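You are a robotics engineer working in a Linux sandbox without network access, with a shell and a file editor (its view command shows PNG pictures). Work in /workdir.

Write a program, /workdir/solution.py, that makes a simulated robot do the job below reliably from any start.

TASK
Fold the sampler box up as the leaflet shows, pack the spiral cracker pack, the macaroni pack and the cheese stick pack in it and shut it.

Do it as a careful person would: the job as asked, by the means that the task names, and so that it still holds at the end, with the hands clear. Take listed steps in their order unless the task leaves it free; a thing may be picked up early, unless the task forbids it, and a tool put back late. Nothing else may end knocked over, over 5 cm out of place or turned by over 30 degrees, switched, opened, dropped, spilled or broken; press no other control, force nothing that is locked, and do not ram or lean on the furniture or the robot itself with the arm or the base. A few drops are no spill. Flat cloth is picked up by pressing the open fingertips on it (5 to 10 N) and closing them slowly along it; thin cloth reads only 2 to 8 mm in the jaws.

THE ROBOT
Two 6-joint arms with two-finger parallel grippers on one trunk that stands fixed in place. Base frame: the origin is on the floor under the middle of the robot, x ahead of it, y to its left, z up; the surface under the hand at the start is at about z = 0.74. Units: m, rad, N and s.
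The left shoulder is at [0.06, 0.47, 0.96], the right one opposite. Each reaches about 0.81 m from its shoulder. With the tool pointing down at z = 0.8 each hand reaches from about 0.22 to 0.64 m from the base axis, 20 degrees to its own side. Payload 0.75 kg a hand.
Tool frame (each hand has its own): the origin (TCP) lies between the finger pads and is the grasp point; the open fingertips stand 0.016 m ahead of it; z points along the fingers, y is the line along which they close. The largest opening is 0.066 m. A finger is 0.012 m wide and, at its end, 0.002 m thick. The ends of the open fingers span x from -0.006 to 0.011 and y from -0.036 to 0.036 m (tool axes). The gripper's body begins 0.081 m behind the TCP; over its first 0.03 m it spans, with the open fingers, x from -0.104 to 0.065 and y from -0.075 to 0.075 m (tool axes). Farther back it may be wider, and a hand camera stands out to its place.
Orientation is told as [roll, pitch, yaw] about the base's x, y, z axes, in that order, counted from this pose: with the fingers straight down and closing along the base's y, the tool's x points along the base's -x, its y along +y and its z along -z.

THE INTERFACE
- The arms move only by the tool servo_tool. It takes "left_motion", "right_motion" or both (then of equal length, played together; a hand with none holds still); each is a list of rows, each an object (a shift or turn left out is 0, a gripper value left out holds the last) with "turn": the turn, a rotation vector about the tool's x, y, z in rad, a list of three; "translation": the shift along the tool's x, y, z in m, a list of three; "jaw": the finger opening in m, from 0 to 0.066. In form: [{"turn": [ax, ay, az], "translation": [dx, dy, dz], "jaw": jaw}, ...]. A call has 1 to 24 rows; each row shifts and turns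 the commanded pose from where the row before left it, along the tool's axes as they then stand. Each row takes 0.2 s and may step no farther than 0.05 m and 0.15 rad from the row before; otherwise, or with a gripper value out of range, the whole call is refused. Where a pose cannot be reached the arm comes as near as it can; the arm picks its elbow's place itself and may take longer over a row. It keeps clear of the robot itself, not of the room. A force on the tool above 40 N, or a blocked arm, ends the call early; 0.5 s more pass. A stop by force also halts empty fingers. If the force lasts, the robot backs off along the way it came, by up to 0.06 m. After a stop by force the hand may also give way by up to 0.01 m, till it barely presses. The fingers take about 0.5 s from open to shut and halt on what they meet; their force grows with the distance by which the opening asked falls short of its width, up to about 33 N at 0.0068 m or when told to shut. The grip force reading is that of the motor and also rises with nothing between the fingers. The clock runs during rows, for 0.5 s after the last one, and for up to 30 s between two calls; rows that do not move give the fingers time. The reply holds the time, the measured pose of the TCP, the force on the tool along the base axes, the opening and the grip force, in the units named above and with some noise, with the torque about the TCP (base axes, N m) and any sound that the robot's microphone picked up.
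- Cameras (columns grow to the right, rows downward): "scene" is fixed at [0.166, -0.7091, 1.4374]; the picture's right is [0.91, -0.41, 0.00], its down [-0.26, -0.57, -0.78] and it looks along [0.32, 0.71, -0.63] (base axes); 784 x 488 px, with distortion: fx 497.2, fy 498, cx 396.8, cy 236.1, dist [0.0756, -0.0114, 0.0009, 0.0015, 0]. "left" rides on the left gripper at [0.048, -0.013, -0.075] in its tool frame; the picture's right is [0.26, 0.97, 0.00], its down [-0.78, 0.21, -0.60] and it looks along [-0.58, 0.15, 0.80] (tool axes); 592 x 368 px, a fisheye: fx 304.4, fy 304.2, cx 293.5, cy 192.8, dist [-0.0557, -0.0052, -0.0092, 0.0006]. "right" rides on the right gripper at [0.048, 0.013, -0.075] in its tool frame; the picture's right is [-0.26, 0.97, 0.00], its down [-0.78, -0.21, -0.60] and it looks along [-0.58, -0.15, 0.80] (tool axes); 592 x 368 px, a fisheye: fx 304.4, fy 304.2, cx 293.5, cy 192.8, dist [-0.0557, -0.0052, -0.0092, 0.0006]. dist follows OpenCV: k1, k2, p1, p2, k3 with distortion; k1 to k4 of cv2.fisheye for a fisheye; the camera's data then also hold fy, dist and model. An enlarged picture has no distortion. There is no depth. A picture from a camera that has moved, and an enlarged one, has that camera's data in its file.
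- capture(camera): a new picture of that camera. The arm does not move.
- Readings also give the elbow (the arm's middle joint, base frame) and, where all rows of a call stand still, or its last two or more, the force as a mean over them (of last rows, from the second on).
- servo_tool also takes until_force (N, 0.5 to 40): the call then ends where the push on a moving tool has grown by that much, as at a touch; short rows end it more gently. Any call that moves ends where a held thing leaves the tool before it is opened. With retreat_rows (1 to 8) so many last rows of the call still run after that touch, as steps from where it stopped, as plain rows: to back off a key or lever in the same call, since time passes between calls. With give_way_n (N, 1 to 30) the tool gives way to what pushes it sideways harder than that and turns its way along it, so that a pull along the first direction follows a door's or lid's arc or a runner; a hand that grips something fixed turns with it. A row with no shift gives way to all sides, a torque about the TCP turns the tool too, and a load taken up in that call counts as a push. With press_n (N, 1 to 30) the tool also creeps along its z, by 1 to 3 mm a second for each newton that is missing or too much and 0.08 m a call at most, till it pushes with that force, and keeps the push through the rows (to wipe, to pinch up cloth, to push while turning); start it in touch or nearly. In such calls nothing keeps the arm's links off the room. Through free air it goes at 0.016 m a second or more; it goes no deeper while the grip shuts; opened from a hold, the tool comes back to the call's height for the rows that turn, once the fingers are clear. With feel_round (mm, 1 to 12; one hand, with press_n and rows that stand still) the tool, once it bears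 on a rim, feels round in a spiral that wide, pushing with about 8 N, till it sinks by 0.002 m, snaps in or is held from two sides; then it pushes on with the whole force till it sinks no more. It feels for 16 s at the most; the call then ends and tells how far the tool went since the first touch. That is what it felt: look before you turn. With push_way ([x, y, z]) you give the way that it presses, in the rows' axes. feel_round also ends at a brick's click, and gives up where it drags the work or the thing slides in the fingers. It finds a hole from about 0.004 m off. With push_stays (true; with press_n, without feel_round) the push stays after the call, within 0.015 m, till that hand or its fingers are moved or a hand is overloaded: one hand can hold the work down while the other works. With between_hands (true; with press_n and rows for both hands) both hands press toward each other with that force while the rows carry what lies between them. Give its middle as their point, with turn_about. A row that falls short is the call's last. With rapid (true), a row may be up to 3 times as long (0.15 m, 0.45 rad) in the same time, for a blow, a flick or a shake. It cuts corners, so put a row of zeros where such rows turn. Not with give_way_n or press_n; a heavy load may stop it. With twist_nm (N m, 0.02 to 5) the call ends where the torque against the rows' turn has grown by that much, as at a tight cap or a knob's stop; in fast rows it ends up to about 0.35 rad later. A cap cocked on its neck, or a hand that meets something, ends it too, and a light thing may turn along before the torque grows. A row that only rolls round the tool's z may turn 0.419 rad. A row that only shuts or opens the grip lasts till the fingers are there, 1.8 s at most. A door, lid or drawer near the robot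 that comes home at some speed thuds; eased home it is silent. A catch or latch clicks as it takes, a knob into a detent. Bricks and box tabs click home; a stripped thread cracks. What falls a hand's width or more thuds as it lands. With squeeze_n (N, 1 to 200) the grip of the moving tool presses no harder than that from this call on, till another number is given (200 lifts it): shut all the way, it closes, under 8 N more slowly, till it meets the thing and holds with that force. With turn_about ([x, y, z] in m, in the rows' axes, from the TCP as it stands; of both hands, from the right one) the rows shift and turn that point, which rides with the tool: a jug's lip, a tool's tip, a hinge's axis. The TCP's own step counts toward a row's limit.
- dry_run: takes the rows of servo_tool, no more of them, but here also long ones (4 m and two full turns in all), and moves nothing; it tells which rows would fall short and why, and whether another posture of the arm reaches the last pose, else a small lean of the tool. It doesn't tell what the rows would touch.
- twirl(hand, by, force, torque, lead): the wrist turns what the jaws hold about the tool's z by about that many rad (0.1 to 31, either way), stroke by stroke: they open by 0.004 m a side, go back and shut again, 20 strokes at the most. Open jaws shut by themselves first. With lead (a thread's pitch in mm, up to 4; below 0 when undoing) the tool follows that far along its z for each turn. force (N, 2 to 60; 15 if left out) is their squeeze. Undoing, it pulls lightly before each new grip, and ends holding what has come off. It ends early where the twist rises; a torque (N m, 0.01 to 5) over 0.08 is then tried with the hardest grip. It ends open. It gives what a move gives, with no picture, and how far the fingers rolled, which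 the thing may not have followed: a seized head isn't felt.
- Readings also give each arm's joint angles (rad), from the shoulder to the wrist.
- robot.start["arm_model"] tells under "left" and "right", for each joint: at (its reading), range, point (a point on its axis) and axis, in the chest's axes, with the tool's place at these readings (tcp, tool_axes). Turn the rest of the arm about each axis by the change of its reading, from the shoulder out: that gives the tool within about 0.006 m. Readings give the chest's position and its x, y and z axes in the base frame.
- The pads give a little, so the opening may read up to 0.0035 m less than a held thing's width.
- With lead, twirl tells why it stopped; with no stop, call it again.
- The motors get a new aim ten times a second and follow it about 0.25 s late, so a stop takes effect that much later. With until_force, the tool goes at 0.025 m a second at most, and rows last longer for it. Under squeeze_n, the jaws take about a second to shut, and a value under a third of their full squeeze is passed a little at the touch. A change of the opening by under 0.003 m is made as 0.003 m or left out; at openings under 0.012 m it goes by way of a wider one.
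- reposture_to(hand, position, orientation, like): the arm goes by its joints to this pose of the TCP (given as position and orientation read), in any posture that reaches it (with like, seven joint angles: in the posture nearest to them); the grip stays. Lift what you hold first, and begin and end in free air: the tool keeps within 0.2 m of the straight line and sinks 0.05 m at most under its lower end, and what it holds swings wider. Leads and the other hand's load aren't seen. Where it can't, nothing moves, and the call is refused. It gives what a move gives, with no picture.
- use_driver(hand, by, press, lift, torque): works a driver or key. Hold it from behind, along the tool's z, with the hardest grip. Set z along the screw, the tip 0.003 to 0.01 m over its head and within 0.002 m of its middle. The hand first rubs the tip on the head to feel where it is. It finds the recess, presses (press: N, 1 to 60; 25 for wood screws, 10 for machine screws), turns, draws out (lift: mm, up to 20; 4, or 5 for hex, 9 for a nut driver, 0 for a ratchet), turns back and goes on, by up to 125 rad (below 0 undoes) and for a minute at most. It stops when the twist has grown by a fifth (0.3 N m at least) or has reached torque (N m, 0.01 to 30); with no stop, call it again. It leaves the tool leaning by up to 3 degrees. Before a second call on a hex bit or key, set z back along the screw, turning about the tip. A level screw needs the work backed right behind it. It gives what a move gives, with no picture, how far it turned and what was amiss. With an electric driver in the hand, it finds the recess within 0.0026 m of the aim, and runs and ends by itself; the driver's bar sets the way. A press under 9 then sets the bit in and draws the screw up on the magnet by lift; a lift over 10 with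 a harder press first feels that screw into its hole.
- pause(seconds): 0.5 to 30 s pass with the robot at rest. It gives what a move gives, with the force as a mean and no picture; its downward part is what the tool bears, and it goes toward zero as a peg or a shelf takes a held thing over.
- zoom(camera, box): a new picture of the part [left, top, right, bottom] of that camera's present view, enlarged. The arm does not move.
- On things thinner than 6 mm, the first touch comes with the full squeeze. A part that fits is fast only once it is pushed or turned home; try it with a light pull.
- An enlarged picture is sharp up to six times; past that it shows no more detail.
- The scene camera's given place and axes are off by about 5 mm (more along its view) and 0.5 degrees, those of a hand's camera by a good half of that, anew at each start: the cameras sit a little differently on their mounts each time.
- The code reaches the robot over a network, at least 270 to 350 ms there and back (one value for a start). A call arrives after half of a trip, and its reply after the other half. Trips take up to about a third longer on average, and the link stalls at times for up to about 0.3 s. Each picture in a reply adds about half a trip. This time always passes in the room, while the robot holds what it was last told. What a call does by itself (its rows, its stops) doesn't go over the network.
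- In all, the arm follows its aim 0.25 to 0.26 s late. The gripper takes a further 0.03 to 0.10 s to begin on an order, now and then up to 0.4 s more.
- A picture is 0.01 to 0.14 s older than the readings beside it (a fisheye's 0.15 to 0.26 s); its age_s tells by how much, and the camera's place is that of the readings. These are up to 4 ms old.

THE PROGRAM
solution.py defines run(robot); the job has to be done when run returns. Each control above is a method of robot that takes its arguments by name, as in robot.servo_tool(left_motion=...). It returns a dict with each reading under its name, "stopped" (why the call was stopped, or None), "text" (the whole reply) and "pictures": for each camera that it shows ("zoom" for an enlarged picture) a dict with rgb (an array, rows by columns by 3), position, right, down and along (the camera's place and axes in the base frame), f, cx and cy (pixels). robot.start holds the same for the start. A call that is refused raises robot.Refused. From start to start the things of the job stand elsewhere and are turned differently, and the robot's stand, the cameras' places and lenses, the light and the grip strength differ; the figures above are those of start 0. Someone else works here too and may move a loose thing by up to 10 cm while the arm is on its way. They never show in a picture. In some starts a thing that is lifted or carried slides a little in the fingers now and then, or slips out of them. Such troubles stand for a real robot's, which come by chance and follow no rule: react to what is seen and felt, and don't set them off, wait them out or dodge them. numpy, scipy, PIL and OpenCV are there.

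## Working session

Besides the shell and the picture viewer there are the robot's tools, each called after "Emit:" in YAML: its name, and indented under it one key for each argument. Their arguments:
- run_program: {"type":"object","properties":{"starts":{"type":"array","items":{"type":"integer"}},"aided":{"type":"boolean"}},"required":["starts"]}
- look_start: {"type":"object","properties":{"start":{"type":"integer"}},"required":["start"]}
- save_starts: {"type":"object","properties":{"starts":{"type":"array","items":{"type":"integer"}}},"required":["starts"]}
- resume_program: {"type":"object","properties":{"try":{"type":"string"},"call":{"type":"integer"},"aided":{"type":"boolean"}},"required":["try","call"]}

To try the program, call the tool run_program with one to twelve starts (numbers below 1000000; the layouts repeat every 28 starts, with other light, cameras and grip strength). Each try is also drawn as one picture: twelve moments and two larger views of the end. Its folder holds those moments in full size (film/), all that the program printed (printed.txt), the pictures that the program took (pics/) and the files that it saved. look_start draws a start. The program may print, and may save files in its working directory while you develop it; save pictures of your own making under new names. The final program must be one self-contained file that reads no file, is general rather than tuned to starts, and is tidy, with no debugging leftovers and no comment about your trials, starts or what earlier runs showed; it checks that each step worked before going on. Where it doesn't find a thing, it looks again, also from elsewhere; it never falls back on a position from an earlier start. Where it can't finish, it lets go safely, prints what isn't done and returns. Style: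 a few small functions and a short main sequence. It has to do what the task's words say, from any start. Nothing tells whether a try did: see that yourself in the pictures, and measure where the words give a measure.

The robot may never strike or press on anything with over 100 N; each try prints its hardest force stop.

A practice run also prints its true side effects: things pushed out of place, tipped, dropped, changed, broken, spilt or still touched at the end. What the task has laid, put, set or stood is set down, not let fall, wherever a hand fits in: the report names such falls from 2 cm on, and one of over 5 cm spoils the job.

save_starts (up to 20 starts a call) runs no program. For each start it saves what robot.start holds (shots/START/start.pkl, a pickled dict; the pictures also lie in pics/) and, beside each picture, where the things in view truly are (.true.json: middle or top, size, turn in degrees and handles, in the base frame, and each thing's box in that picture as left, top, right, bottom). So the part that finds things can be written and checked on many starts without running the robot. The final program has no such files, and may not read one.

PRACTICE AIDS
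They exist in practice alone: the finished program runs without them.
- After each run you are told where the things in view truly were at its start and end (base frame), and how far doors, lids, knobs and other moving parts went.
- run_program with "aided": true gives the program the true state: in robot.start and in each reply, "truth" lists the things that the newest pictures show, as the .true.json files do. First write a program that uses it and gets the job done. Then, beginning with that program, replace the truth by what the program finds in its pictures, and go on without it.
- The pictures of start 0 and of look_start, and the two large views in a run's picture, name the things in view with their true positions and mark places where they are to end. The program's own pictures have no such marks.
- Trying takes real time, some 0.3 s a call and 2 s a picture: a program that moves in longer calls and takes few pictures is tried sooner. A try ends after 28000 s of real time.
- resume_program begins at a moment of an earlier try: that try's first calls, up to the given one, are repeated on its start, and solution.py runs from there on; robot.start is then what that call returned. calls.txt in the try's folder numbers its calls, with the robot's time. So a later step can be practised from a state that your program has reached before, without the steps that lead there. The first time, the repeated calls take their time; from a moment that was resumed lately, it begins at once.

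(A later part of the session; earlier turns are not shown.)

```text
start 218: the program ran to its end; ended at 1354 s after 602 calls; force stops 0; side effects: none; picture: runs/078_start218/film.png
truly, at the start (base frame, m): sampler box middle [0.451, 0.152, 0.741], turned -165.0 degrees; spiral cracker pack middle [0.452, 0.466, 0.754], turned 180.0 degrees; sampler box inside top [0.451, 0.151, 0.743], turned -165.0 degrees; macaroni pack middle [0.588, 0.379, 0.754], turned -94.0 degrees; cheese stick pack middle [0.361, -0.301, 0.754], turned 180.0 degrees; sampler box right back ear middle [0.369, 0.021, 0.741], turned to 0.0 degrees (shut 90.0, open 0.0); sampler box right lid wing middle [0.406, -0.079, 0.741], turned to 0.0 degrees (shut 90.0, open 0.0); sampler box inner wall middle [0.409, 0.312, 0.741], turned to -0.0 degrees (shut 90.0, open 0.0); sampler box wall top middle [0.416, 0.284, 0.741], turned to -0.0 degrees (shut 90.0, open 0.0); sampler box front wall middle [0.423, 0.256, 0.741], turned to -0.0 degrees (shut 90.0, open 0.0); sampler box right side middle [0.342, 0.124, 0.741], turned to 0.0 degrees (shut 90.0, open 0.0); sampler box back wall middle [0.478, 0.049, 0.741], turned to -0.0 degrees (shut 90.0, open 0.0); sampler box lid middle [0.503, -0.05, 0.741], turned to 0.0 degrees (shut 90.0, open 0.0); sampler box right front ear middle [0.315, 0.228, 0.741], turned to -0.0 degrees (shut 90.0, open 0.0); sampler box left front ear middle [0.532, 0.285, 0.741], turned to -0.0 degrees (shut 90.0, open 0.0); sampler box lid flap middle [0.528, -0.144, 0.741], turned to 0.0 degrees (shut 90.0, open 0.0)
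truly, at the end (base frame, m): sampler box inside top [0.429, 0.021, 0.743], turned -179.0 degrees; sampler box wall top middle [0.427, 0.101, 0.792], turned to 91.9 degrees (shut 90.0, open 0.0); sampler box front wall middle [0.427, 0.104, 0.767], turned to 89.5 degrees (shut 90.0, open 0.0); sampler box inner wall middle [0.427, 0.097, 0.767], turned to 87.3 degrees (shut 90.0, open 0.0); sampler box lid flap middle [0.427, 0.093, 0.767], turned to 85.7 degrees (shut 90.0, open 0.0)
truly, parts that move: sampler box right back ear turns from 90 (shut) to 0 (open) degrees: 0 at the start, -74.9 to 157.7 on the way, 90.2 at the end; sampler box right lid wing turns from 90 (shut) to 0 (open) degrees: 0 at the start, 0 to 172 on the way, 96.4 at the end; sampler box inner wall turns from 90 (shut) to 0 (open) degrees: -0 at the start, -0 to 131.3 on the way, 87.3 at the end; sampler box wall top turns from 90 (shut) to 0 (open) degrees: -0 at the start, -0.4 to 95 on the way, 91.9 at the end; sampler box front wall turns from 90 (shut) to 0 (open) degrees: -0 at the start, -7 to 90.7 on the way, 89.5 at the end; sampler box right side turns from 90 (shut) to 0 (open) degrees: 0 at the start, 0 to 159.8 on the way, 91.5 at the end; sampler box back wall turns from 90 (shut) to 0 (open) degrees: -0 at the start, -5.6 to 90.6 on the way, 87.7 at the end; sampler box lid turns from 90 (shut) to 0 (open) degrees: 0 at the start, -1.3 to 94.1 on the way, 94.1 at the end
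done

start 219: the program ran to its end; ended at 1276 s after 572 calls; force stops 0; side effects: none; picture: runs/078_start219/film.png
truly, at the start (base frame, m): sampler box middle [0.407, 0.101, 0.741], turned 174.0 degrees; spiral cracker pack middle [0.598, 0.328, 0.754], turned -177.0 degrees; sampler box inside top [0.407, 0.099, 0.743], turned 174.0 degrees; macaroni pack middle [0.379, 0.481, 0.754], turned 169.0 degrees; cheese stick pack middle [0.344, -0.346, 0.754], turned 160.0 degrees; sampler box inner wall middle [0.425, 0.265, 0.741], turned to -0.0 degrees (shut 90.0, open 0.0); sampler box wall top middle [0.422, 0.237, 0.741], turned to -0.0 degrees (shut 90.0, open 0.0); sampler box front wall middle [0.419, 0.208, 0.741], turned to -0.0 degrees (shut 90.0, open 0.0); sampler box right front ear middle [0.307, 0.22, 0.741], turned to -0.0 degrees (shut 90.0, open 0.0); sampler box right back ear middle [0.284, 0.007, 0.741], turned to 0.0 degrees (shut 90.0, open 0.0); sampler box left front ear middle [0.53, 0.196, 0.741], turned to -0.0 degrees (shut 90.0, open 0.0); sampler box right lid wing middle [0.283, -0.099, 0.741], turned to 0.0 degrees (shut 90.0, open 0.0); sampler box back wall middle [0.396, -0.005, 0.741], turned to -0.0 degrees (shut 90.0, open 0.0); sampler box lid middle [0.385, -0.107, 0.741], turned to 0.0 degrees (shut 90.0, open 0.0); sampler box right side middle [0.296, 0.113, 0.741], turned to 0.0 degrees (shut 90.0, open 0.0); sampler box left side middle [0.519, 0.089, 0.741], turned to 0.0 degrees (shut 90.0, open 0.0)
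truly, at the end (base frame, m): sampler box middle [0.414, 0.032, 0.741], turned 180.0 degrees; sampler box inside top [0.414, 0.03, 0.743], turned 180.0 degrees; sampler box wall top middle [0.414, 0.111, 0.792], turned to 92.4 degrees (shut 90.0, open 0.0); sampler box front wall middle [0.414, 0.114, 0.767], turned to 89.5 degrees (shut 90.0, open 0.0); sampler box lid flap middle [0.414, 0.102, 0.773], turned to 87.7 degrees (shut 90.0, open 0.0); sampler box inner wall middle [0.414, 0.107, 0.767], turned to 86.8 degrees (shut 90.0, open 0.0)
truly, parts that move: sampler box inner wall turns from 90 (shut) to 0 (open) degrees: -0 at the start, -0 to 130.3 on the way, 86.8 at the end; sampler box wall top turns from 90 (shut) to 0 (open) degrees: -0 at the start, -0.7 to 95 on the way, 92.4 at the end; sampler box front wall turns from 90 (shut) to 0 (open) degrees: -0 at the start, -7.3 to 90.6 on the way, 89.5 at the end; sampler box right front ear turns from 90 (shut) to 0 (open) degrees: -0 at the start, -77.3 to 159.4 on the way, 89.6 at the end; sampler box right back ear turns from 90 (shut) to 0 (open) degrees: 0 at the start, -77.2 to 156.7 on the way, 89.5 at the end; sampler box left front ear turns from 90 (shut) to 0 (open) degrees: -0 at the start, -78.9 to 157.4 on the way, 89.6 at the end; sampler box right lid wing turns from 90 (shut) to 0 (open) degrees: 0 at the start, 0 to 172 on the way, 96.7 at the end; sampler box back wall turns from 90 (shut) to 0 (open) degrees: -0 at the start, -6.5 to 90.6 on the way, 87.5 at the end
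done
```

```bash
cd /workdir; for s in 208 211 216; do echo "== $s"; grep -v "^[0-9]* \(fold\|find\|put\)" runs/078_start$s/log.txt | cut -c1-230 | head -40; done; for s in 209 210 212 213 214 215 217 218 219; do echo "== $s"; grep "TROUBLE\|FAIL\|MOVED\|!" runs/078_start$s/log.txt | cut -c1-200; done
```

```text
== 208
  gauge [-2.5 -2.1  0.1] edge 0.256 [-0.65  0.65] [ 0.584 -0.204 -0.004]
  fit 102 locate:904<hold FAIL m18 w0.00 err [ 0.3 -0.2  0.1] 
8 raise the front wall @283 t=648 real=580 F=92 N=92 Ff=93 Nf=93 Fb=94 Nb=93 inner=1 (388,34,0.1)
  fit 329 locate:904<break_in FAIL m17 w0.68 err [ 3.9  0.7 -0.5] Ff=93/83 inner=10?/56
  fit 332 inspect:889<locate 0.8 m89 w0.00 m89 w0.00 err [0.8 3.  0.1] Ff=93/83 inner=15/-
  fit 342 locate:904<break_in FAIL m15 w0.69 err [ 4.1  1.6 -0.4] Ff=93/83 inner=10?/59
  fit 345 inspect:889<locate 0.7 m90 w0.00 m90 w0.00 err [-0.2  2.9 -0. ] Ff=93/83 inner=15/-
  fit 354 locate:904<break_in FAIL m17 w0.69 err [ 2.7  0.7 -0.3] Ff=93/83 inner=10?/60
  fit 357 inspect:889<locate 0.6 m89 w0.00 m89 w0.00 err [0.2 0.5 0.1] Ff=93/83 inner=16/-
  TROUBLE 358 the inner wall slips out of the pinch break_in:1169<stand_up:1177<raise_front:1429 | Ff=83 Nf=90 Fb=93 Nb=93 top=1 inner=60
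  fit 367 inspect:889<<module> 0.5 m95 w0.00 m95 w0.00 err [ 0.5 -1.  -0. ] Ff=93/83 inner=18/60
  fit 375 locate:904<stand_up FAIL m0 w0.71 err [ 0.1 -0.5 -0.1] Ff=93/83 inner=18/60
  fit 378 inspect:889<locate 0.7 m90 w0.00 m90 w0.00 err [-0.4  0.9 -0.1] Ff=93/83
  fit 386 locate:904<break_in FAIL m18 w0.70 err [ 1.3 -0.2 -0.2] Ff=93/83 inner=0?/62
  fit 389 inspect:889<locate 0.6 m94 w0.00 m94 w0.00 err [-0.3  2.2  0.1] Ff=93/83 inner=11/-
  TROUBLE 395 stopped in row 3 (left hand): the force on the tool passed its limit at 42 N (the readings are from after the stop); the commanded pose is now the measured one bear:1013<pinch:1151<break_in:1164<stand_up:1177<raise_f
  fit 405 inspect:889<<module> 0.7 m97 w0.00 m97 w0.00 err [ 0.9  0.9 -0.2] Ff=93/83 inner=12/62
  fit 415 locate:904<stand_up FAIL m0 w0.70 err [ 1.1 -0.6 -0. ] Ff=93/83 inner=12/62
  fit 418 inspect:889<locate 0.7 m83 w0.00 m83 w0.00 err [0.8 1.4 0. ] Ff=93/83
  fit 427 locate:904<break_in FAIL m22 w0.69 err [ 2.7  0.1 -0.3] Ff=93/83 inner=0?/63
  fit 430 inspect:889<locate 0.5 m99 w0.00 m89 w0.00 err [-0.4 -0.   0.1] Ff=93/83 inner=11/-
  fit 438 locate:904<break_in FAIL m21 w0.69 err [ 1.1 -1.2 -0.2] Ff=93/83 inner=0?/63
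  fit 441 inspect:889<locate 0.5 m96 w0.00 m97 w0.00 err [-0.3  1.4  0. ] Ff=93/83 inner=12/-
  fit 448 locate:904<break_in FAIL m20 w0.68 err [ 3.   0.1 -0.4] Ff=93/83 inner=0?/64
  fit 451 inspect:889<locate 0.5 m95 w0.00 m95 w0.00 err [0.6 2.  0.1] Ff=93/83 inner=11/-
  fit 461 locate:904<break_in FAIL m19 w0.70 err [-0.   2.   0.2] Ff=93/83 inner=0?/64
  fit 464 inspect:889<locate 0.6 m96 w0.00 m96 w0.00 err [0.1 1.4 0.1] Ff=93/83 inner=10/-
  fit 472 locate:904<break_in FAIL m20 w0.69 err [ 0.3  0.3 -0.1] Ff=93/83 inner=0?/64
  fit 475 inspect:889<locate 0.7 m78 w0.00 m77 w0.00 err [-0.   3.7  0.2] Ff=93/83 inner=6/-
  fit 483 locate:904<break_in FAIL m18 w0.70 err [ 3.4  2.3 -0.5] Ff=93/83 inner=0?/64
  fit 486 inspect:889<locate 0.7 m79 w0.00 m74 w0.00 err [ 0.8  3.  -0.1] Ff=93/83 inner=7/-
  fit 496 locate:904<break_in FAIL m18 w0.70 err [ 4.9  1.6 -0.6] Ff=93/83 inner=0?/64
  fit 499 inspect:889<locate 0.5 m85 w0.00 m82 w0.00 err [-0.1  1.  -0. ] Ff=93/83 inner=10/-
  TROUBLE 500 the inner wall slips out of the pinch break_in:1169<stand_up:1177<raise_front:1429 | Ff=83 Nf=93 Fb=93 Nb=92 top=1 inner=64
  fit 509 inspect:889<<module> 0.8 m79 w0.00 m79 w0.00 err [ 0.9  1.  -0.2] Ff=93/83 inner=12/64
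  fit 519 inspect:889<drag 0.6 m30 w0.33 m71 w0.00 err [ 0.3  1.9 -0.3] Ff=93/83 inner=13/25
  fit 529 inspect:889<drag 0.4 m64 w0.00 m65 w0.00 err [ 0.2 -1.1 -0. ] Ff=93/83 inner=13/23
  fit 545 locate:904<break_in FAIL m30 w0.14 err [ 3.1 -0.4  0.1] Ff=93/83 inner=10?/37
  fit 548 inspect:889<locate 0.8 m96 w0.00 m96 w0.00 err [-0.3  3.5  0.2] Ff=93/83 inner=17/-
  fit 557 locate:904<break_in FAIL m14 w0.69 err [ 5.6 -0.1 -0.6] Ff=93/83 inner=10?/59
== 211
  gauge [3.7 1.3 0.1] edge 0.312 [-0.75  0.54] [ 0.652 -0.304  0.108]
8 raise the front wall @268 t=659 real=631 F=92 N=92 Ff=93 Nf=92 Fb=94 Nb=94 front=-2 inner=1 (388,35,1.3)
9 roll the inner wall over @302 t=731 real=702 F=92 N=91 Nf=90 Fb=94 Nb=94 top=3 inner=32 (389,35,1.3)
16 raise the lid @542 t=1216 real=1110 F=91 N=91 Ff=90 Fb=94 Nb=94 front=90 top=93 inner=86 back=2 Nw=97 (412,45,1.0)
17 shut the lid @558 t=1256 real=1145 F=91 N=91 Ff=90 Fb=94 Nb=94 front=90 top=93 inner=86 back=16 Nw=97 flap=57 (412,45,0.9)
  MOVED 570 sampler box tuck_flap:1615<shut_lid<traced [0.408 0.045 0.741] [0.409 0.028 0.741] 0 seen at 569
  MOVED 570 spiral cracker pack tuck_flap:1615<shut_lid<traced [0.453 0.038 0.757] [0.454 0.021 0.757] 0 seen at 569
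  MOVED 570 macaroni pack tuck_flap:1615<shut_lid<traced [0.356 0.037 0.757] [0.357 0.02  0.757] 0 seen at 569
  MOVED 570 cheese stick pack tuck_flap:1615<shut_lid<traced [0.406 0.036 0.757] [0.406 0.019 0.757] -1 seen at 569
  TROUBLE 582 the lid stands open by 76 degrees shut_lid:1639 | F=91 N=91 Ff=90 Nb=90 front=90 top=92 inner=87 lid=54 Fw=97 Nw=97 flap=30
  fit 587 inspect:889<<module> 0.9 m71 w0.01 m71 w0.01 err [-0.7  1.8 -0. ] lid=47/54 flap=88/30
  MOVED 594 sampler box tuck_flap:1604<shut_lid<traced [0.412 0.028 0.741] [0.422 0.032 0.761] 1 seen at 593
  MOVED 594 spiral cracker pack tuck_flap:1604<shut_lid<traced [0.458 0.022 0.757] [0.467 0.03  0.778] 1 seen at 593
  MOVED 594 macaroni pack tuck_flap:1604<shut_lid<traced [0.36  0.019 0.757] [0.369 0.025 0.777] 2 seen at 593
  MOVED 594 cheese stick pack tuck_flap:1604<shut_lid<traced [0.41  0.019 0.757] [0.419 0.026 0.778] 1 seen at 593
  MOVED 595 sampler box tuck_flap:1607<shut_lid<traced [0.422 0.032 0.761] [0.418 0.034 0.741] 0 seen at 594
  MOVED 595 spiral cracker pack tuck_flap:1607<shut_lid<traced [0.467 0.03  0.778] [0.464 0.037 0.757] 0 seen at 594
  MOVED 595 macaroni pack tuck_flap:1607<shut_lid<traced [0.369 0.025 0.777] [0.366 0.027 0.757] -1 seen at 594
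  MOVED 595 cheese stick pack tuck_flap:1607<shut_lid<traced [0.419 0.026 0.778] [0.416 0.026 0.757] 0 seen at 594
  MOVED 603 sampler box tuck_flap:1615<shut_lid<traced [0.419 0.028 0.741] [ 0.415 -0.018  0.741] -1 seen at 602
  MOVED 603 spiral cracker pack tuck_flap:1615<shut_lid<traced [0.465 0.03  0.757] [ 0.462 -0.016  0.757] -1 seen at 602
  MOVED 603 macaroni pack tuck_flap:1615<shut_lid<traced [0.367 0.021 0.757] [ 0.363 -0.023  0.757] -1 seen at 602
  MOVED 603 cheese stick pack tuck_flap:1615<shut_lid<traced [0.417 0.02  0.757] [ 0.413 -0.026  0.757] 359 seen at 602
  TROUBLE 612 the lid stands open by 74 degrees shut_lid:1639 | F=92 N=92 Ff=90 Nb=89 front=90 top=92 inner=87 back=52 lid=55 Nw=97 flap=26
  fit 617 inspect:889<<module> 0.9 m83 w0.08 m82 w0.08 err [-0.4  1.5 -0. ] flap=95/26
  MOVED 628 sampler box tuck_flap:1604<shut_lid<traced [ 0.419 -0.033  0.741] [ 0.429 -0.028  0.76 ] -358 seen at 627
  MOVED 628 spiral cracker pack tuck_flap:1604<shut_lid<traced [ 0.465 -0.03   0.757] [ 0.475 -0.021  0.774] 2 seen at 627
  MOVED 628 macaroni pack tuck_flap:1604<shut_lid<traced [ 0.366 -0.036  0.757] [ 0.376 -0.029  0.776] 1 seen at 627
  MOVED 628 cheese stick pack tuck_flap:1604<shut_lid<traced [ 0.416 -0.039  0.757] [ 0.426 -0.03   0.776] 2 seen at 627
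  MOVED 629 sampler box tuck_flap:1607<shut_lid<traced [ 0.429 -0.028  0.76 ] [0.429 0.016 0.741] -1 seen at 628
  MOVED 629 spiral cracker pack tuck_flap:1607<shut_lid<traced [ 0.475 -0.021  0.774] [0.478 0.021 0.757] -1 seen at 628
  MOVED 629 macaroni pack tuck_flap:1607<shut_lid<traced [ 0.376 -0.029  0.776] [0.377 0.018 0.757] 0 seen at 628
  MOVED 629 cheese stick pack tuck_flap:1607<shut_lid<traced [ 0.426 -0.03   0.776] [0.429 0.014 0.757] -360 seen at 628
  MOVED 630 sampler box tuck_flap:1608<shut_lid<traced [0.429 0.016 0.741] [0.439 0.05  0.741] 359 seen at 629
  MOVED 630 spiral cracker pack tuck_flap:1608<shut_lid<traced [0.478 0.021 0.757] [0.487 0.05  0.757] -1 seen at 629
  MOVED 630 macaroni pack tuck_flap:1608<shut_lid<traced [0.377 0.018 0.757] [0.386 0.049 0.757] -2 seen at 629
  MOVED 630 cheese stick pack tuck_flap:1608<shut_lid<traced [0.429 0.014 0.757] [0.438 0.045 0.757] 359 seen at 629
  TROUBLE 630 the wings do not go into the box tuck_flap:1609<shut_lid:1628 | F=92 N=92 Ff=90 front=90 top=92 inner=87 back=68 lid=58 Fw=99 Nw=99 flap=7
  fit 638 inspect:889<<module> FAIL m25 w0.22 m22 w0.30 err [-14.7 -84.8   1.6] back=89?/41 lid=92?/46 flap=88?/3
  fit 640 inspect:889<<module> FAIL m112 w0.33 m84 w0.37 err [-11.9 -82.9   1.8] back=89?/39 lid=92?/41 flap=88?/4
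== 216
  gauge [-1.3  1.4  0.4] edge 0.356 [-0.74  0.55] [ 0.698 -0.268  0.108]
8 raise the front wall @250 t=614 real=593 F=92 N=92 Ff=92 Nf=93 Nb=94 front=-2 inner=1 (414,37,0.4)
  fit 301 locate:904<break_in FAIL m15 w0.67 err [ 1.2 -1.  -0.6] inner=10?/54
  fit 314 locate:904<break_in FAIL m17 w0.66 err [ 0.5 -1.4 -0. ] Nf=93/106 inner=10?/60
  fit 327 locate:904<break_in FAIL m18 w0.66 err [ 0.4 -0.8 -0. ] Nf=93/109 inner=10?/62
  fit 340 locate:904<break_in FAIL m18 w0.65 err [ 2.1 -1.2 -0.5] inner=10?/64
  TROUBLE 344 the inner wall slips out of the pinch break_in:1169<stand_up:1177<raise_front:1429 | N=92 Ff=92 Nf=94 Fb=94 Nb=94 top=2 inner=64
  fit 353 inspect:889<<module> 0.5 m93 w0.01 m93 w0.01 err [ 0.4  0.4 -0.2] inner=11/64
  fit 360 locate:904<stand_up FAIL m15 w0.67 err [-2.8 -1.   0.9] inner=11/64
  fit 371 locate:904<break_in FAIL m17 w0.66 err [ 1.8 -0.8 -0.4] inner=0?/65
  fit 384 locate:904<break_in FAIL m16 w0.66 err [ 1.6 -1.2 -0.2] inner=0?/65
  fit 395 locate:904<break_in FAIL m24 w0.65 err [ 0.6 -2.4 -0.4] inner=0?/65
  fit 408 locate:904<break_in FAIL m18 w0.64 err [ 0.6 -1.5 -0.2] inner=0?/65
  fit 419 locate:904<break_in FAIL m18 w0.64 err [ 1.7 -1.8 -0.2] inner=0?/66
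  fit 430 locate:904<break_in FAIL m19 w0.64 err [ 0.9 -1.  -0.3] inner=0?/66
  fit 442 locate:904<break_in FAIL m17 w0.65 err [ 1.  -1.3 -0.2] inner=0?/66
  TROUBLE 446 the inner wall slips out of the pinch break_in:1169<stand_up:1177<raise_front:1429 | N=92 Ff=92 Nf=92 Fb=94 Nb=93 top=2 inner=66
  fit 455 inspect:889<<module> 0.5 m97 w0.00 m98 w0.00 err [-0.6  0.1 -0.2] inner=6/66
  fit 465 inspect:889<drag 1.3 m25 w0.34 m77 w0.01 err [ 0.2  3.7 -0.3] inner=7/25
  fit 475 inspect:889<drag 0.4 m57 w0.00 m57 w0.00 err [-0.4 -0.8 -0. ] inner=7/23
  fit 494 locate:904<break_in FAIL m25 w0.65 err [ 4.3 -1.  -0.5] inner=0?/58
  fit 505 locate:904<break_in FAIL m18 w0.66 err [ 0.4 -1.2 -0.2] inner=0?/59
  fit 516 locate:904<break_in FAIL m24 w0.65 err [ 0.8 -1.5 -0.2] inner=0?/61
  fit 528 locate:904<break_in FAIL m17 w0.66 err [ 1.6 -0.8 -0.4] inner=0?/61
  fit 539 locate:904<break_in FAIL m17 w0.65 err [ 1.9 -1.2 -0.4] inner=0?/62
  fit 552 locate:904<break_in FAIL m18 w0.64 err [ 1.6 -1.5 -0.3] inner=0?/62
  fit 566 locate:904<break_in FAIL m19 w0.61 err [ 2.6 -2.1 -0.6] inner=0?/64
  TROUBLE 570 the inner wall slips out of the pinch break_in:1169<stand_up:1177<raise_front:1429 | F=92 Ff=92 Nf=93 Fb=94 Nb=93 top=2 inner=64
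  fit 579 inspect:889<<module> 0.4 m95 w0.00 m95 w0.00 err [-0.4 -0.1 -0.2] inner=7/64
  fit 589 inspect:889<drag 0.5 m26 w0.32 m92 w0.00 err [-0.2  0.6 -0.3] inner=11/25
  fit 599 inspect:889<drag 0.3 m66 w0.00 m64 w0.00 err [-1.3 -0.4 -0. ] inner=12/23
  fit 616 locate:904<break_in FAIL m16 w0.63 err [ 2.6 -1.3 -0.5] inner=0?/46
  fit 627 locate:904<break_in FAIL m24 w0.66 err [ 0.2 -2.5 -0.1] inner=0?/55
  fit 640 locate:904<break_in FAIL m20 w0.64 err [ 2.7 -0.9 -0.5] inner=0?/58
  fit 651 locate:904<break_in FAIL m19 w0.65 err [ 0.4 -0.6  0.1] inner=0?/59
  fit 663 locate:904<break_in FAIL m17 w0.66 err [-1.  -0.5 -0.1] inner=0?/60
  fit 674 locate:904<break_in FAIL m29 w0.63 err [ 1.5 -1.8 -0.4] inner=0?/61
  fit 687 locate:904<break_in FAIL m24 w0.61 err [ 0.3 -2.2 -0.3] inner=0?/63
  TROUBLE 691 the inner wall slips out of the pinch break_in:1169<stand_up:1177<raise_front:1429 | F=92 Ff=92 Nf=92 Fb=93 Nb=93 front=1 top=2 inner=63
  fit 700 inspect:889<<module> 0.4 m85 w0.00 m85 w0.00 err [-0.8  0.  -0. ] inner=10/63
== 209
  MOVED 440 spiral cracker pack pick_up:1244<put_in<traced [0.624 0.186 0.754] [0.565 0.185 0.754] -2 seen at 439
  MOVED 441 spiral cracker pack settle:395<pick_up<put_in [0.565 0.185 0.754] [0.539 0.185 0.754] 1 seen at 440
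  TROUBLE 556 the flap does not go in tuck_flap:1621<shut_lid:1628 | F=91 N=91 Ff=90 Nf=90 front=89 top=93 inner=86 lid=73 Fw=97 Nw=97 flap=91
== 210
== 212
  TROUBLE 45 the views of the blank do not agree survey:964 | 
  TROUBLE 90 the views of the blank do not agree survey:964 | 
  MOVED 587 macaroni pack pick_up:1244<put_in<traced [0.4   0.335 0.754] [0.444 0.357 0.754] 0 seen at 586
  MOVED 588 macaroni pack settle:395<pick_up<put_in [0.444 0.357 0.754] [0.488 0.379 0.754] 0 seen at 587
== 213
== 214
== 215
  MOVED 466 macaroni pack pick_up:1244<put_in<traced [0.477 0.414 0.754] [0.522 0.379 0.754] 1 seen at 465
== 217
== 218
  fit 488 locate:904<carry FAIL m18 w0.00 err [ 0.5 -0.1 -0. ] 
  MOVED 489 macaroni pack travel:384<look<inspect [0.378 0.038 0.843] [0.409 0.042 0.887] 17 seen at 488
  MOVED 506 cheese stick pack travel:384<pick_up<put_in [ 0.379 -0.412  0.754] [ 0.433 -0.38   0.754] -1 seen at 505
  MOVED 507 cheese stick pack still_there:1223<pick_up<put_in [ 0.433 -0.38   0.754] [ 0.459 -0.364  0.754] 0 seen at 506
  TROUBLE 566 the flap does not go in tuck_flap:1621<shut_lid:1628 | F=91 N=92 Fb=92 front=90 top=92 inner=87 back=90 lid=74 Fw=97 Nw=97 flap=74
  MOVED 589 spiral cracker pack tuck_flap:1615<shut_lid<traced [0.483 0.031 0.757] [0.483 0.015 0.757] -2 seen at 588
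  MOVED 589 cheese stick pack tuck_flap:1615<shut_lid<traced [0.434 0.028 0.757] [0.434 0.013 0.757] 358 seen at 588
== 219
  fit 105 locate:904<hold FAIL m19 w0.00 err [-0.3 -0.2  0. ] 
  fit 158 locate:904<hold FAIL m18 w0.00 err [ 0.7 -0.6  0.1] 
```

```bash
cd /workdir && cat dev/m.sh; dev/m.sh 078_start208 305 332 'top|inner|front|Ff' | cut -c1-220; echo; dev/m.sh 078_start216 280 303 'top|inner|front|Nf' | cut -c1-220; echo; grep -A22 "^8 raise" runs/078_start213/moves.txt | cut -c1-200
```

```text
#!/bin/bash
# dev/m.sh run first last [keep-angles regex]: moves between two calls
awk -v a=$2 -v b=$3 '{n=($1=="fit"||$1=="TROUBLE"||$1=="pack"||$1=="MOVED")?$2:$1} n+0>=a && n+0<=b && $1!="MOVED" && $1!="in"' /workdir/runs/$1/moves.txt | python3 -c "
import sys,re
keep=re.compile('^(${4:-front|top|inner})$')
for l in sys.stdin:
    l=re.sub(r' ([A-Za-z]+)=[0-9/?-]+',lambda m:m[0] if keep.match(m[1]) else '',l.rstrip()); l=re.sub(r':\d+<[\w<>]+','',l); l=re.sub(r' +',' ',l).replace('[ ','[').replace(' | ',' ').replace('stops so far','')
    print(l[:150])"
305 pinch l[-0 153 22] e[-0 3 1] F[-9 11 31] w48.3 g0 Ff=90 top=10 inner=43 (388,35,0.1)
306 pinch l[-1 158 40] e[-0 1 -5] F[3 -5 -3] w66.0 g0 Ff=91 inner=17 (388,35,-0.0)
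 fit 307 locate 1.1 m41 w0.00 err [2.4 1.1 0.1] inner=16/17
308 pinch l[-0 161 11] e[-0 0 1] F[0 -1 2] w66.0 g0 Ff=91 inner=17 (388,35,0.1)
309 settle l[-1 161 10] e[-1 -0 0] F[-4 4 1] w66.0 g0 Ff=91 inner=17 (388,35,0.1)
310 bear l[1 159 3] e[1 -2 0] F[1 0 32] w66.0 g0 Ff=91 top=1 inner=17 (388,35,0.1)
311 pinch l[1 155 3] e[1 -3 1] F[-3 4 28] w56.4 g11 Ff=91 top=1 inner=18 (388,35,0.1)
312 pinch l[0 155 19] e[0 5 -2] F[-4 7 29] w41.8 g12 Ff=83 top=3 inner=58 (388,35,0.1)
313 pinch l[2 159 37] e[2 1 -4] F[5 -6 -2] w65.6 g0 Ff=83 top=1 inner=27 (388,35,-0.1)
 fit 314 locate 1.1 m36 w0.00 err [2.7 1.3 0.1] Ff=93/83 inner=23/27
315 pinch l[0 160 9] e[0 -1 0] F[1 -2 2] w65.6 g0 Ff=83 top=1 inner=27 (388,35,-0.1)
316 bear l[0 161 3] e[0 0 1] F[-1 -2 32] w65.3 g0 Ff=83 top=1 inner=27 (388,35,-0.1)
317 pinch l[-0 154 3] e[-0 -4 1] F[-5 5 31] w48.3 g7 Ff=83 top=1 inner=27 (388,35,-0.1)
318 pinch l[-0 150 17] e[-0 -1 -3] F[-4 4 25] w39.8 g10 Ff=83 top=3 inner=71 (388,35,-0.1)
319 pinch l[1 155 37] e[1 2 -3] F[5 -6 -3] w66.0 g0 Ff=83 top=1 inner=34 (389,34,-0.1)
 fit 320 locate 1.0 m36 w0.00 err [1. 2.9 -0.2] Ff=93/83 inner=25/34
321 pinch l[-1 160 9] e[-1 -1 -0] F[-1 -1 1] w66.0 g0 Ff=83 top=1 inner=34 (389,34,-0.1)
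322 settle l[-1 161 8] e[-1 -0 -1] F[0 -1 1] w66.0 g0 Ff=83 top=1 inner=34 (389,34,-0.1)
323 settle l[-0 163 8] e[-0 2 -1] F[-0 -1 -2] w66.0 g0 Ff=83 top=1 inner=34 (389,34,-0.1)
324 settle l[-1 162 8] e[-1 1 -1] F[-0 0 -2] w66.0 g0 Ff=83 top=1 inner=34 (389,34,-0.1)
325 bear l[-1 162 2] e[-1 1 0] F[-4 2 32] w65.6 g0 Ff=83 top=1 inner=34 (389,34,-0.1)
326 pinch l[-1 149 3] e[-1 -9 1] F[-4 1 27] w40.1 g5 Ff=83 top=3 inner=42 (389,34,-0.1)
327 pinch l[-4 137 8] e[-4 -13 -13] F[3 -5 14] w3.1 g14 Ff=83 top=11 inner=108 (388,36,0.3)
328 pinch l[1 145 27] e[4 4 -3] F[6 -6 -3] w66.0 g0 Ff=83 top=1 inner=56 (387,36,0.2)
 fit 329 locate FAIL m17 w0.68 err [3.9 0.7 -0.5] Ff=93/83 inner=10?/56
330 lift l[1 144 91] e[0 -1 -4] F[-1 -0 -4] w66.0 g0 Ff=83 top=1 inner=56 (387,36,0.2)
331 travel l[7 -11 147] e[4 -1 -0] F[-8 8 0] w66.0 g0 Ff=83 (387,36,0.3)
 fit 332 inspect 0.8 m89 w0.00 m89 w0.00 err [0.8 3. 0.1] Ff=93/83 inner=15/-

280 pinch l[0 162 8] e[0 1 -1] F[0 -0 2] w65.9 g0 Nf=93 top=1 inner=9 (430,42,0.2)
281 settle l[1 161 10] e[1 0 1] F[-4 3 2] w65.9 g0 Nf=93 top=1 inner=9 (430,42,0.2)
282 settle l[1 161 9] e[1 0 -1] F[1 0 2] w65.9 g0 Nf=93 top=1 inner=9 (430,42,0.2)
283 settle l[-2 161 8] e[-2 0 -1] F[1 -0 1] w65.9 g0 Nf=93 top=1 inner=9 (430,42,0.2)
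284 bear l[-3 162 1] e[-3 1 -1] F[-2 2 31] w65.9 g0 Nf=93 top=1 inner=9 (430,42,0.2)
285 pinch l[-3 157 2] e[-3 -0 -1] F[-6 6 29] w58.1 g10 Nf=93 top=1 inner=10 (430,42,0.2)
286 pinch l[-3 157 19] e[-3 7 -1] F[-10 13 31] w44.0 g10 Nf=86 top=8 inner=46 (430,42,0.2)
287 pinch l[-3 163 38] e[-0 3 -4] F[6 -7 -4] w65.9 g0 Nf=88 top=1 inner=19 (431,42,0.2)
 fit 288 locate 0.9 m42 w0.00 err [0.5 0.9 0.1] inner=18/19
289 pinch l[-2 161 10] e[-2 0 0] F[-0 -0 3] w65.9 g0 Nf=88 top=1 inner=19 (431,42,0.2)
290 settle l[-0 160 10] e[-0 -1 -0] F[-5 2 2] w65.9 g0 Nf=88 top=1 inner=19 (431,42,0.2)
291 bear l[1 160 2] e[1 -1 -1] F[3 -2 28] w65.9 g0 Nf=88 top=1 inner=19 (431,42,0.2)
292 pinch l[1 155 2] e[1 -2 -1] F[-3 2 25] w56.4 g10 Nf=88 top=1 inner=19 (431,42,0.2)
293 pinch l[2 155 17] e[2 5 -3] F[-4 8 26] w41.6 g10 Nf=88 top=3 inner=59 (431,42,0.2)
294 pinch l[2 162 36] e[0 3 -4] F[5 -6 -4] w65.6 g0 Nf=88 inner=27 (431,42,0.2)
 fit 295 locate 1.0 m38 w0.00 err [-2.9 0.5 -0. ] inner=23/27
296 pinch l[-0 160 9] e[-0 -1 -0] F[1 -1 2] w65.6 g0 Nf=88 inner=27 (431,42,0.2)
297 bear l[-2 161 1] e[-2 1 -1] F[-0 -2 32] w65.1 g0 Nf=88 inner=27 (431,42,0.2)
298 pinch l[-2 157 1] e[-2 -1 -1] F[-6 6 30] w52.7 g0 Nf=88 top=1 inner=27 (431,42,0.2)
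299 pinch l[-2 144 10] e[-2 -7 -11] F[4 -6 13] w13.8 g4 Nf=90 top=10 inner=96 (431,42,0.2)
300 pinch l[-1 153 27] e[2 6 -5] F[4 -5 -4] w65.6 g0 Nf=93 top=2 inner=54 (429,43,0.9)
 fit 301 locate FAIL m15 w0.67 err [1.2 -1. -0.6] inner=10?/54
302 lift l[-1 153 92] e[-0 0 -3] F[1 -0 -3] w65.6 g0 Nf=90 top=2 inner=54 (429,43,0.9)
303 travel l[3 -11 144] e[1 -1 -3] F[-2 1 -0] w65.6 g0 Nf=90 (429,43,0.8)

8 raise the front wall @258 t=605 real=579 F=92 N=92 Ff=92 Nf=93 Fb=94 Nb=92 (390,35,-0.3)
259 lift:1001<park l[3 151 96] e[2 -1 1] F[-1 0 -3] w44.3 g0 | F=92 N=92 Ff=92 Nf=93 Fb=94 Nb=92 (390,35,-0.4) 
260 travel:384<park l[-97 384 261] e[-3 -1 1] F[3 -3 2] w44.3 g0 | F=92 N=92 Ff=92 Nf=93 Fb=94 Nb=92 (390,35,-0.3) 
261 travel:384<hold r[-0 -112 72] e[-0 0 -1] F[5 4 -3] w43.9 g0 | F=92 N=92 Ff=92 Nf=93 Fb=94 Nb=92 (390,35,-0.3) 
  fit 262 locate:904<hold 1.1 m42 w0.00 err [0.3 0.  0.2] 
263 press:1024<hold r[0 -110 13] e[0 2 2] F[1 -1 2] w43.9 g0 | F=92 N=92 Ff=92 Nf=93 Fb=94 Nb=92 (390,35,-0.3) 
264 settle:395<press r[-2 -111 10] e[-2 1 -1] F[0 -1 1] w43.9 g0 | F=92 N=92 Ff=92 Nf=93 Fb=94 Nb=92 (390,35,-0.3) 
265 settle:395<press r[-1 -114 9] e[-1 -2 -2] F[-3 -3 2] w43.9 g0 | F=92 N=92 Ff=92 Nf=93 Fb=94 Nb=92 (390,35,-0.3) 
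266 settle:395<press r[2 -111 11] e[2 1 1] F[-1 -1 -0] w43.9 g0 | F=92 N=92 Ff=92 Nf=93 Fb=94 Nb=92 (390,35,-0.3) 
267 bear:1013<press r[1 -112 1] e[1 -0 -3] F[3 3 22] w43.8 g0 | F=92 N=92 Ff=92 Nf=93 Fb=94 Nb=92 (390,35,-0.3) 
268 travel:384<stand_up l[2 158 70] e[2 -0 0] F[-4 3 1] w66.0 g0 | Ff=92 Nf=93 Fb=94 Nb=92 (390,35,-0.5) 
  fit 269 locate:904<stand_up 0.7 m48 w0.00 err [ 0.7 -0.7  0.2] 
270 pinch:1149<break_in l[1 161 9] e[1 -0 -0] F[-0 -1 2] w66.0 g0 | Ff=92 Nf=93 Fb=94 Nb=92 (390,35,-0.5) 
271 bear:1013<pinch l[0 162 1] e[0 1 -1] F[-1 1 35] w65.8 g0 | Ff=92 Nf=93 Fb=94 Nb=92 (390,35,-0.5) 
272 pinch:1152<break_in l[-0 159 2] e[-0 1 -0] F[-6 7 31] w60.0 g10 | Ff=92 Nf=92 Fb=94 Nb=92 top=1 (390,35,-0.5) 
273 pinch:1153<break_in l[1 153 19] e[1 1 1] F[-6 7 31] w56.2 g7 | Ff=92 Nf=92 Fb=94 Nb=92 top=15 inner=27 (390,35,-0.5) 
274 pinch:1156<break_in l[3 161 38] e[2 4 -4] F[3 -4 -4] w65.3 g0 | Ff=92 Nf=92 Fb=94 Nb=92 top=1 inner=8 (390,35,-0.5) 
  fit 275 locate:904<break_in 0.9 m41 w0.00 err [1.  0.2 0.3] inner=9/8
276 pinch:1149<break_in l[0 161 9] e[0 -0 0] F[0 -1 1] w65.3 g0 | Ff=92 Nf=92 Fb=94 Nb=92 top=1 inner=8 (390,35,-0.5) 
277 bear:1013<pinch l[1 162 2] e[1 1 -0] F[-1 1 30] w65.2 g0 | Ff=92 Nf=92 Fb=94 Nb=92 top=1 inner=8 (390,35,-0.5) 
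278 pinch:1152<break_in l[-0 158 2] e[-0 1 -0] F[-5 6 30] w58.0 g10 | Ff=92 Nf=92 Fb=94 Nb=92 top=2 inner=8 (390,35,-0.5) 
279 pinch:1153<break_in l[-1 155 21] e[-1 4 1] F[-8 11 31] w47.8 g2 | Ff=89 Nf=89 Fb=94 Nb=92 top=12 inner=43 (390,35,-0.5) 
280 pinch:1156<break_in l[0 159 40] e[1 1 -4] F[4 -5 -4] w66.0 g0 | Ff=88 Nf=89 Fb=94 Nb=92 top=2 inner=17 (390,35,-0.5) 
```

```bash
cd /workdir && for s in "211 558 582" "209 538 557" "218 548 567"; do set -- $s; echo == $1; dev/m.sh 078_start$1 $2 $3 'back|lid|flap' | grep -v "^[0-9]* \(lift\|travel\)" | cut -c1-220; done; echo; grep -A28 "^17 shut" runs/078_start213/moves.txt | sed 's/| .*back=/back=/; s/Fw=.. //; s/Nw=.. //' | cut -c1-200
```

```text
== 211
 fit 558 inspect 0.3 m190 w0.00 m191 w0.00 err [0.8 0.8 -0.1] back=16/16
560 tuck_flap r[1 -262 17] e[1 5 1] F[-3 -1 3] w0.0 g0 back=17 flap=57 (412,45,0.9)
561 tuck_flap r[1 8 136] e[1 1 3] F[-4 -7 0] w0.0 g0 back=91 lid=46 flap=57 (412,45,0.9)
562 tuck_flap l[-0 108 64] e[-0 0 0] F[0 1 -3] w43.1 g0 back=91 lid=47 flap=57 (412,46,0.8)
563 tuck_flap r[0 32 99] e[0 1 5] F[-5 -5 2] w0.0 g0 back=91 lid=68 flap=57 (412,46,0.8)
564 settle l[1 107 66] e[1 -1 2] F[-2 2 0] w43.1 g0 back=91 lid=68 flap=57 (412,46,0.8)
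565 settle l[0 107 64] e[0 -1 -0] F[1 -1 2] w43.1 g0 back=91 lid=68 flap=57 (412,46,0.8)
566 settle l[-2 109 61] e[-2 1 -3] F[1 -3 -0] w43.1 g0 back=91 lid=68 flap=57 (412,46,0.8)
567 settle r[-1 32 97] e[-1 2 3] F[-4 -3 2] w0.0 g0 back=91 lid=69 flap=57 (412,46,0.8)
568 settle r[-2 32 93] e[-2 1 -1] F[-5 -4 2] w0.0 g0 back=91 lid=70 flap=57 (412,46,0.9)
569 settle r[-1 29 89] e[-1 -1 -4] F[5 6 -1] w0.0 g0 back=90 lid=72 flap=57 (412,46,0.8)
570 tuck_flap l[0 67 65] e[0 1 -0] F[-4 5 1] w43.1 g0 r[2 19 106] e[2 -4 -5] F[6 6 -3] w0.0 g0 back=85 lid=72 flap=85 (413,29,0.8)
571 tuck_flap l[1 74 52] e[1 6 -8] F[6 -2 -7] w43.1 g0 r[5 30 96] e[5 -2 6] F[-6 -8 6] w0.0 g0 back=90 lid=72 flap=79 (414,28,1.0)
572 tuck_flap l[4 88 46] e[4 14 -14] F[6 3 -8] w43.1 g0 r[8 33 82] e[8 -3 9] F[-6 -11 9] w0.0 g0 back=90 lid=77 flap=55 (418,28,1.9)
573 tuck_flap l[-1 118 96] e[-1 3 -4] F[4 -3 -3] w43.1 g0 back=90 lid=80 flap=36 (417,28,2.2)
574 shut_lid r[4 37 60] e[4 -1 3] F[-7 -7 5] w0.0 g0 back=91 lid=87 flap=27 (417,29,1.8)
575 settle r[4 37 60] e[4 -1 4] F[-4 -6 5] w0.0 g0 back=91 lid=87 flap=26 (417,29,1.8)
576 settle r[3 38 59] e[3 -0 2] F[3 0 6] w0.0 g0 back=91 lid=87 flap=22 (417,30,2.1)
577 settle r[3 38 58] e[3 -0 2] F[-2 -4 7] w0.0 g0 back=90 lid=88 flap=15 (417,30,2.3)
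 fit 582 inspect 0.5 m147 w0.00 m148 w0.00 err [-1. 1.4 -0.2] back=56/- lid=48?/54 flap=87?/30
 TROUBLE 582 the lid stands open by 76 degrees shut_lid:1639 lid=54 flap=30
== 209
 fit 539 inspect 0.3 m180 w0.00 m181 w0.00 err [-0.4 -0.6 -0.3] back=14/-
541 tuck_flap r[-1 -265 18] e[-1 2 2] F[-3 -1 3] w0.0 g14 flap=56 (413,41,-0.9)
542 tuck_flap r[4 3 134] e[4 -4 1] F[-5 -6 2] w0.0 g15 lid=46 flap=56 (413,41,-0.9)
543 tuck_flap l[-0 107 63] e[-0 -1 -1] F[-1 1 -3] w43.0 g0 back=91 lid=47 flap=56 (413,41,-0.8)
544 tuck_flap r[4 29 95] e[4 -2 1] F[-5 -6 2] w0.0 g14 lid=70 flap=56 (413,41,-0.8)
545 settle l[-1 106 64] e[-1 -2 0] F[0 -0 -3] w43.0 g0 lid=70 flap=56 (413,41,-0.8)
546 settle l[1 110 64] e[1 2 0] F[-3 1 -2] w43.0 g0 lid=70 flap=56 (413,41,-0.8)
547 settle l[3 109 66] e[3 1 2] F[-4 3 -0] w43.0 g0 lid=70 flap=56 (413,41,-0.8)
548 settle r[2 30 93] e[2 -0 -0] F[3 2 1] w0.0 g14 lid=70 flap=56 (413,41,-0.8)
549 settle r[-1 30 93] e[-1 -1 -1] F[3 4 1] w0.0 g15 lid=71 flap=56 (413,41,-0.8)
550 settle r[-0 30 93] e[-0 -0 -1] F[2 3 -1] w0.0 g14 lid=71 flap=56 (413,41,-0.8)
551 tuck_flap l[3 69 65] e[3 3 -0] F[-5 6 0] w43.0 g0 r[-2 21 107] e[-2 -2 -4] F[5 5 -2] w0.0 g15 lid=70 flap=99 (410,35,-1.5)
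552 tuck_flap l[3 73 54] e[3 5 -6] F[7 -1 -6] w43.1 g1 r[1 34 101] e[1 2 11] F[-7 -10 8] w0.0 g15 lid=70 flap=91 (411,30,-1.5)
553 tuck_flap l[3 77 59] e[3 3 -1] F[5 -0 -2] w43.0 g0 r[6 39 93] e[6 3 19] F[-5 -12 12] w0.0 g15 lid=73 flap=91 (414,33,-1.5)
554 tuck_flap l[3 78 57] e[3 4 -3] F[6 -3 -3] w43.0 g0 lid=73 flap=90 (414,33,-1.5)
555 tuck_flap l[3 78 57] e[3 4 -3] F[6 -3 -3] w43.0 g0 lid=73 flap=91 (415,33,-0.9)
556 tuck_flap l[3 78 58] e[3 4 -2] F[5 -3 -3] w43.0 g0 lid=73 flap=91 (415,33,-1.5)
 TROUBLE 556 the flap does not go in tuck_flap:1628 lid=73 flap=91
557 withdraw l[2 79 56] e[-1 1 -2] F[-5 3 2] w63.0 g0 lid=73 flap=91 (415,33,-1.5)
== 218
 fit 549 inspect 0.3 m193 w0.00 m194 w0.00 err [1.8 -2. -0.2] back=15/15
551 tuck_flap r[2 -264 18] e[2 3 1] F[-5 -1 3] w0.0 g0 back=16 flap=56 (413,45,0.2)
552 tuck_flap r[5 6 134] e[5 -2 1] F[-5 -5 2] w0.0 g0 back=91 lid=47 flap=56 (413,45,0.2)
553 tuck_flap l[2 108 64] e[2 0 0] F[1 1 -3] w43.8 g0 back=91 lid=47 flap=56 (413,45,0.2)
554 tuck_flap r[5 31 94] e[5 0 1] F[-6 -6 2] w0.0 g0 back=91 lid=70 flap=56 (413,45,0.2)
555 settle l[-0 107 65] e[-0 -1 1] F[5 -3 -2] w43.8 g0 back=91 lid=70 flap=56 (413,45,0.2)
556 settle l[-2 108 63] e[-2 0 -1] F[4 -4 -1] w43.8 g0 back=91 lid=70 flap=56 (413,45,0.2)
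557 settle l[1 108 65] e[1 0 1] F[-2 1 -1] w43.8 g0 back=91 lid=70 flap=56 (413,45,0.2)
558 settle r[0 29 92] e[0 -1 -2] F[4 4 1] w0.0 g0 back=90 lid=71 flap=56 (413,45,0.2)
559 settle r[-2 30 92] e[-2 -1 -2] F[0 -1 -2] w0.0 g0 back=91 lid=71 flap=56 (413,45,0.2)
560 settle r[-1 31 92] e[-1 0 -2] F[0 -1 -3] w0.0 g0 back=91 lid=71 flap=56 (413,45,0.2)
561 tuck_flap l[4 67 68] e[4 1 3] F[-4 6 1] w43.8 g0 r[1 23 111] e[1 0 0] F[6 6 -2] w0.0 g0 back=85 lid=70 flap=93 (414,36,-0.0)
562 tuck_flap l[3 75 54] e[3 7 -6] F[8 -2 -6] w44.1 g0 r[2 34 100] e[2 2 10] F[-5 -8 6] w0.0 g0 back=90 lid=70 flap=89 (414,35,0.0)
563 tuck_flap l[5 87 49] e[5 13 -11] F[8 1 -10] w44.1 g1 r[5 41 92] e[5 5 19] F[-8 -11 10] w0.0 g0 back=90 lid=73 flap=80 (417,40,0.2)
564 tuck_flap l[6 89 50] e[6 15 -10] F[8 -0 -9] w44.4 g1 back=90 lid=74 flap=74 (421,38,1.4)
565 tuck_flap l[7 89 49] e[7 15 -11] F[8 -0 -9] w44.1 g1 back=90 lid=74 flap=73 (423,37,2.5)
566 tuck_flap l[5 88 48] e[5 14 -12] F[8 -0 -9] w44.1 g1 back=90 lid=74 flap=74 (423,37,3.2)
 TROUBLE 566 the flap does not go in tuck_flap:1628 back=90 lid=74 flap=74
567 withdraw l[6 92 46] e[0 4 -2] F[-1 1 1] w64.2 g0 back=89 lid=78 flap=64 (423,36,2.2)

17 shut the lid @554 t=1196 real=1101 F=91 N=92 Ff=90 Nf=90 Fb=94 Nb=92 front=90 top=93 inner=86 flap=56 (413,41,-0.1)
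555 travel:384<tuck_flap r[-0 -324 121] e[-0 3 -0] F[-4 0 -0] w26.6 g0 | F=91 N=92 Ff=90 Nf=90 front=90 top=93 inner=86 lid=-1 flap=56 (413,41,-0.1) 
556 tuck_flap:1603<shut_lid r[-0 -261 18] e[-0 5 2] F[-3 -1 2] w0.0 g0 | F=91 N=92 Ff=90 Nf=90 front=90 top=93 inner=86 flap=56 (413,41,-0.1) 
557 tuck_flap:1604<shut_lid r[4 7 136] e[4 0 3] F[-5 -6 1] w0.0 g0 | F=91 N=92 Ff=90 Nf=90 front=90 top=93 inner=86 lid=46 flap=56 (413,41,-0.3) 
558 tuck_flap:1607<shut_lid l[-0 108 63] e[-0 -0 -1] F[-1 0 -3] w43.1 g0 back=91 lid=46 flap=56 (413,42,-0.3) 
559 tuck_flap:1608<shut_lid r[3 31 98] e[3 1 4] F[-4 -4 2] w0.0 g0 | F=91 N=92 Ff=90 Nf=90 front=90 top=93 inner=86 lid=68 flap=56 (413,42,-0.3) 
560 settle:395<tuck_flap r[-1 31 93] e[-1 1 -1] F[0 -1 3] w0.0 g0 | F=91 N=92 Ff=90 Nf=90 front=90 top=93 inner=86 lid=70 flap=56 (413,42,0.3) 
561 tuck_flap:1615<shut_lid l[1 67 64] e[1 1 -1] F[-5 6 0] w43.1 g0 r[0 22 107] e[0 -1 -4] F[6 5 -1] w0.0 g0 | F=91 N=92 Ff=90 Nf=90 front=90 top=93 inner=86 lid=69 flap=106 (413,40,-0.3) 
562 tuck_flap:1615<shut_lid l[-0 71 53] e[-0 3 -7] F[7 -3 -6] w43.2 g0 r[1 34 96] e[1 2 6] F[-4 -8 6] w0.0 g0 | F=91 N=92 Ff=90 Nf=90 front=90 top=93 inner=86 lid=69 flap=108 (414,40,0.4) 
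563 tuck_flap:1615<shut_lid l[-1 70 59] e[-1 -4 -1] F[4 -3 -2] w43.1 g0 r[2 36 74] e[2 -0 1] F[-5 -7 2] w0.0 g0 | F=91 N=92 Ff=90 Nf=90 front=90 top=93 inner=86 lid=81 flap=95 (414,30,-0.3) 
564 tuck_flap:1622<shut_lid l[-1 115 98] e[-1 0 -2] F[5 -3 -4] w43.1 g0 | F=91 N=92 Ff=90 Nf=90 front=90 top=93 inner=86 lid=81 flap=95 (414,30,-0.3) 
565 shut_lid:1632<traced r[0 39 57] e[0 1 0] F[-5 -7 2] w0.0 g0 | F=91 N=92 Ff=90 Nf=90 front=90 top=93 inner=86 lid=90 flap=89 (414,30,-0.3) 
567 lift:1001<park r[-2 40 88] e[-2 0 -7] F[0 -0 -3] w0.0 g0 | F=91 N=92 Ff=90 Nf=90 front=90 top=93 inner=86 lid=91 flap=88 (414,30,-0.3) 
568 travel:384<park r[-115 -461 259] e[-3 -1 -1] F[4 1 1] w0.0 g0 | F=91 N=92 Ff=90 Nf=90 front=90 top=93 inner=86 lid=91 flap=88 (414,30,-0.3) 
569 travel:384<look l[-61 23 112] e[2 1 0] F[-1 2 -2] w66.0 g0 back=88 lid=91 flap=88 (414,30,-0.3) 
  fit 570 inspect:889<shut_lid 0.6 m173 w0.00 m171 w0.00 err [-0.6  1.4 -0. ] back=84/88 lid=95/91 flap=87?/88
571 withdraw:1647<<module> l[-63 31 114] e[0 -0 2] F[-2 2 -1] w66.0 g0 back=88 lid=91 flap=88 (414,30,-0.3) 
572 withdraw:1648<<module> l[-72 43 147] e[0 1 -3] F[3 -4 -1] w66.0 g0 back=88 lid=91 flap=88 (414,30,-0.3) 
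573 travel:384<park l[-118 384 262] e[-2 -4 2] F[3 -2 2] w66.0 g0 | Ff=90 Nf=90 front=90 top=93 inner=86 flap=88 (414,30,-0.3) 
END @573 t=1247 real=1146 Ff=90 Nf=90 front=90 top=93 inner=86 flap=88 (414,30,-0.3)
```

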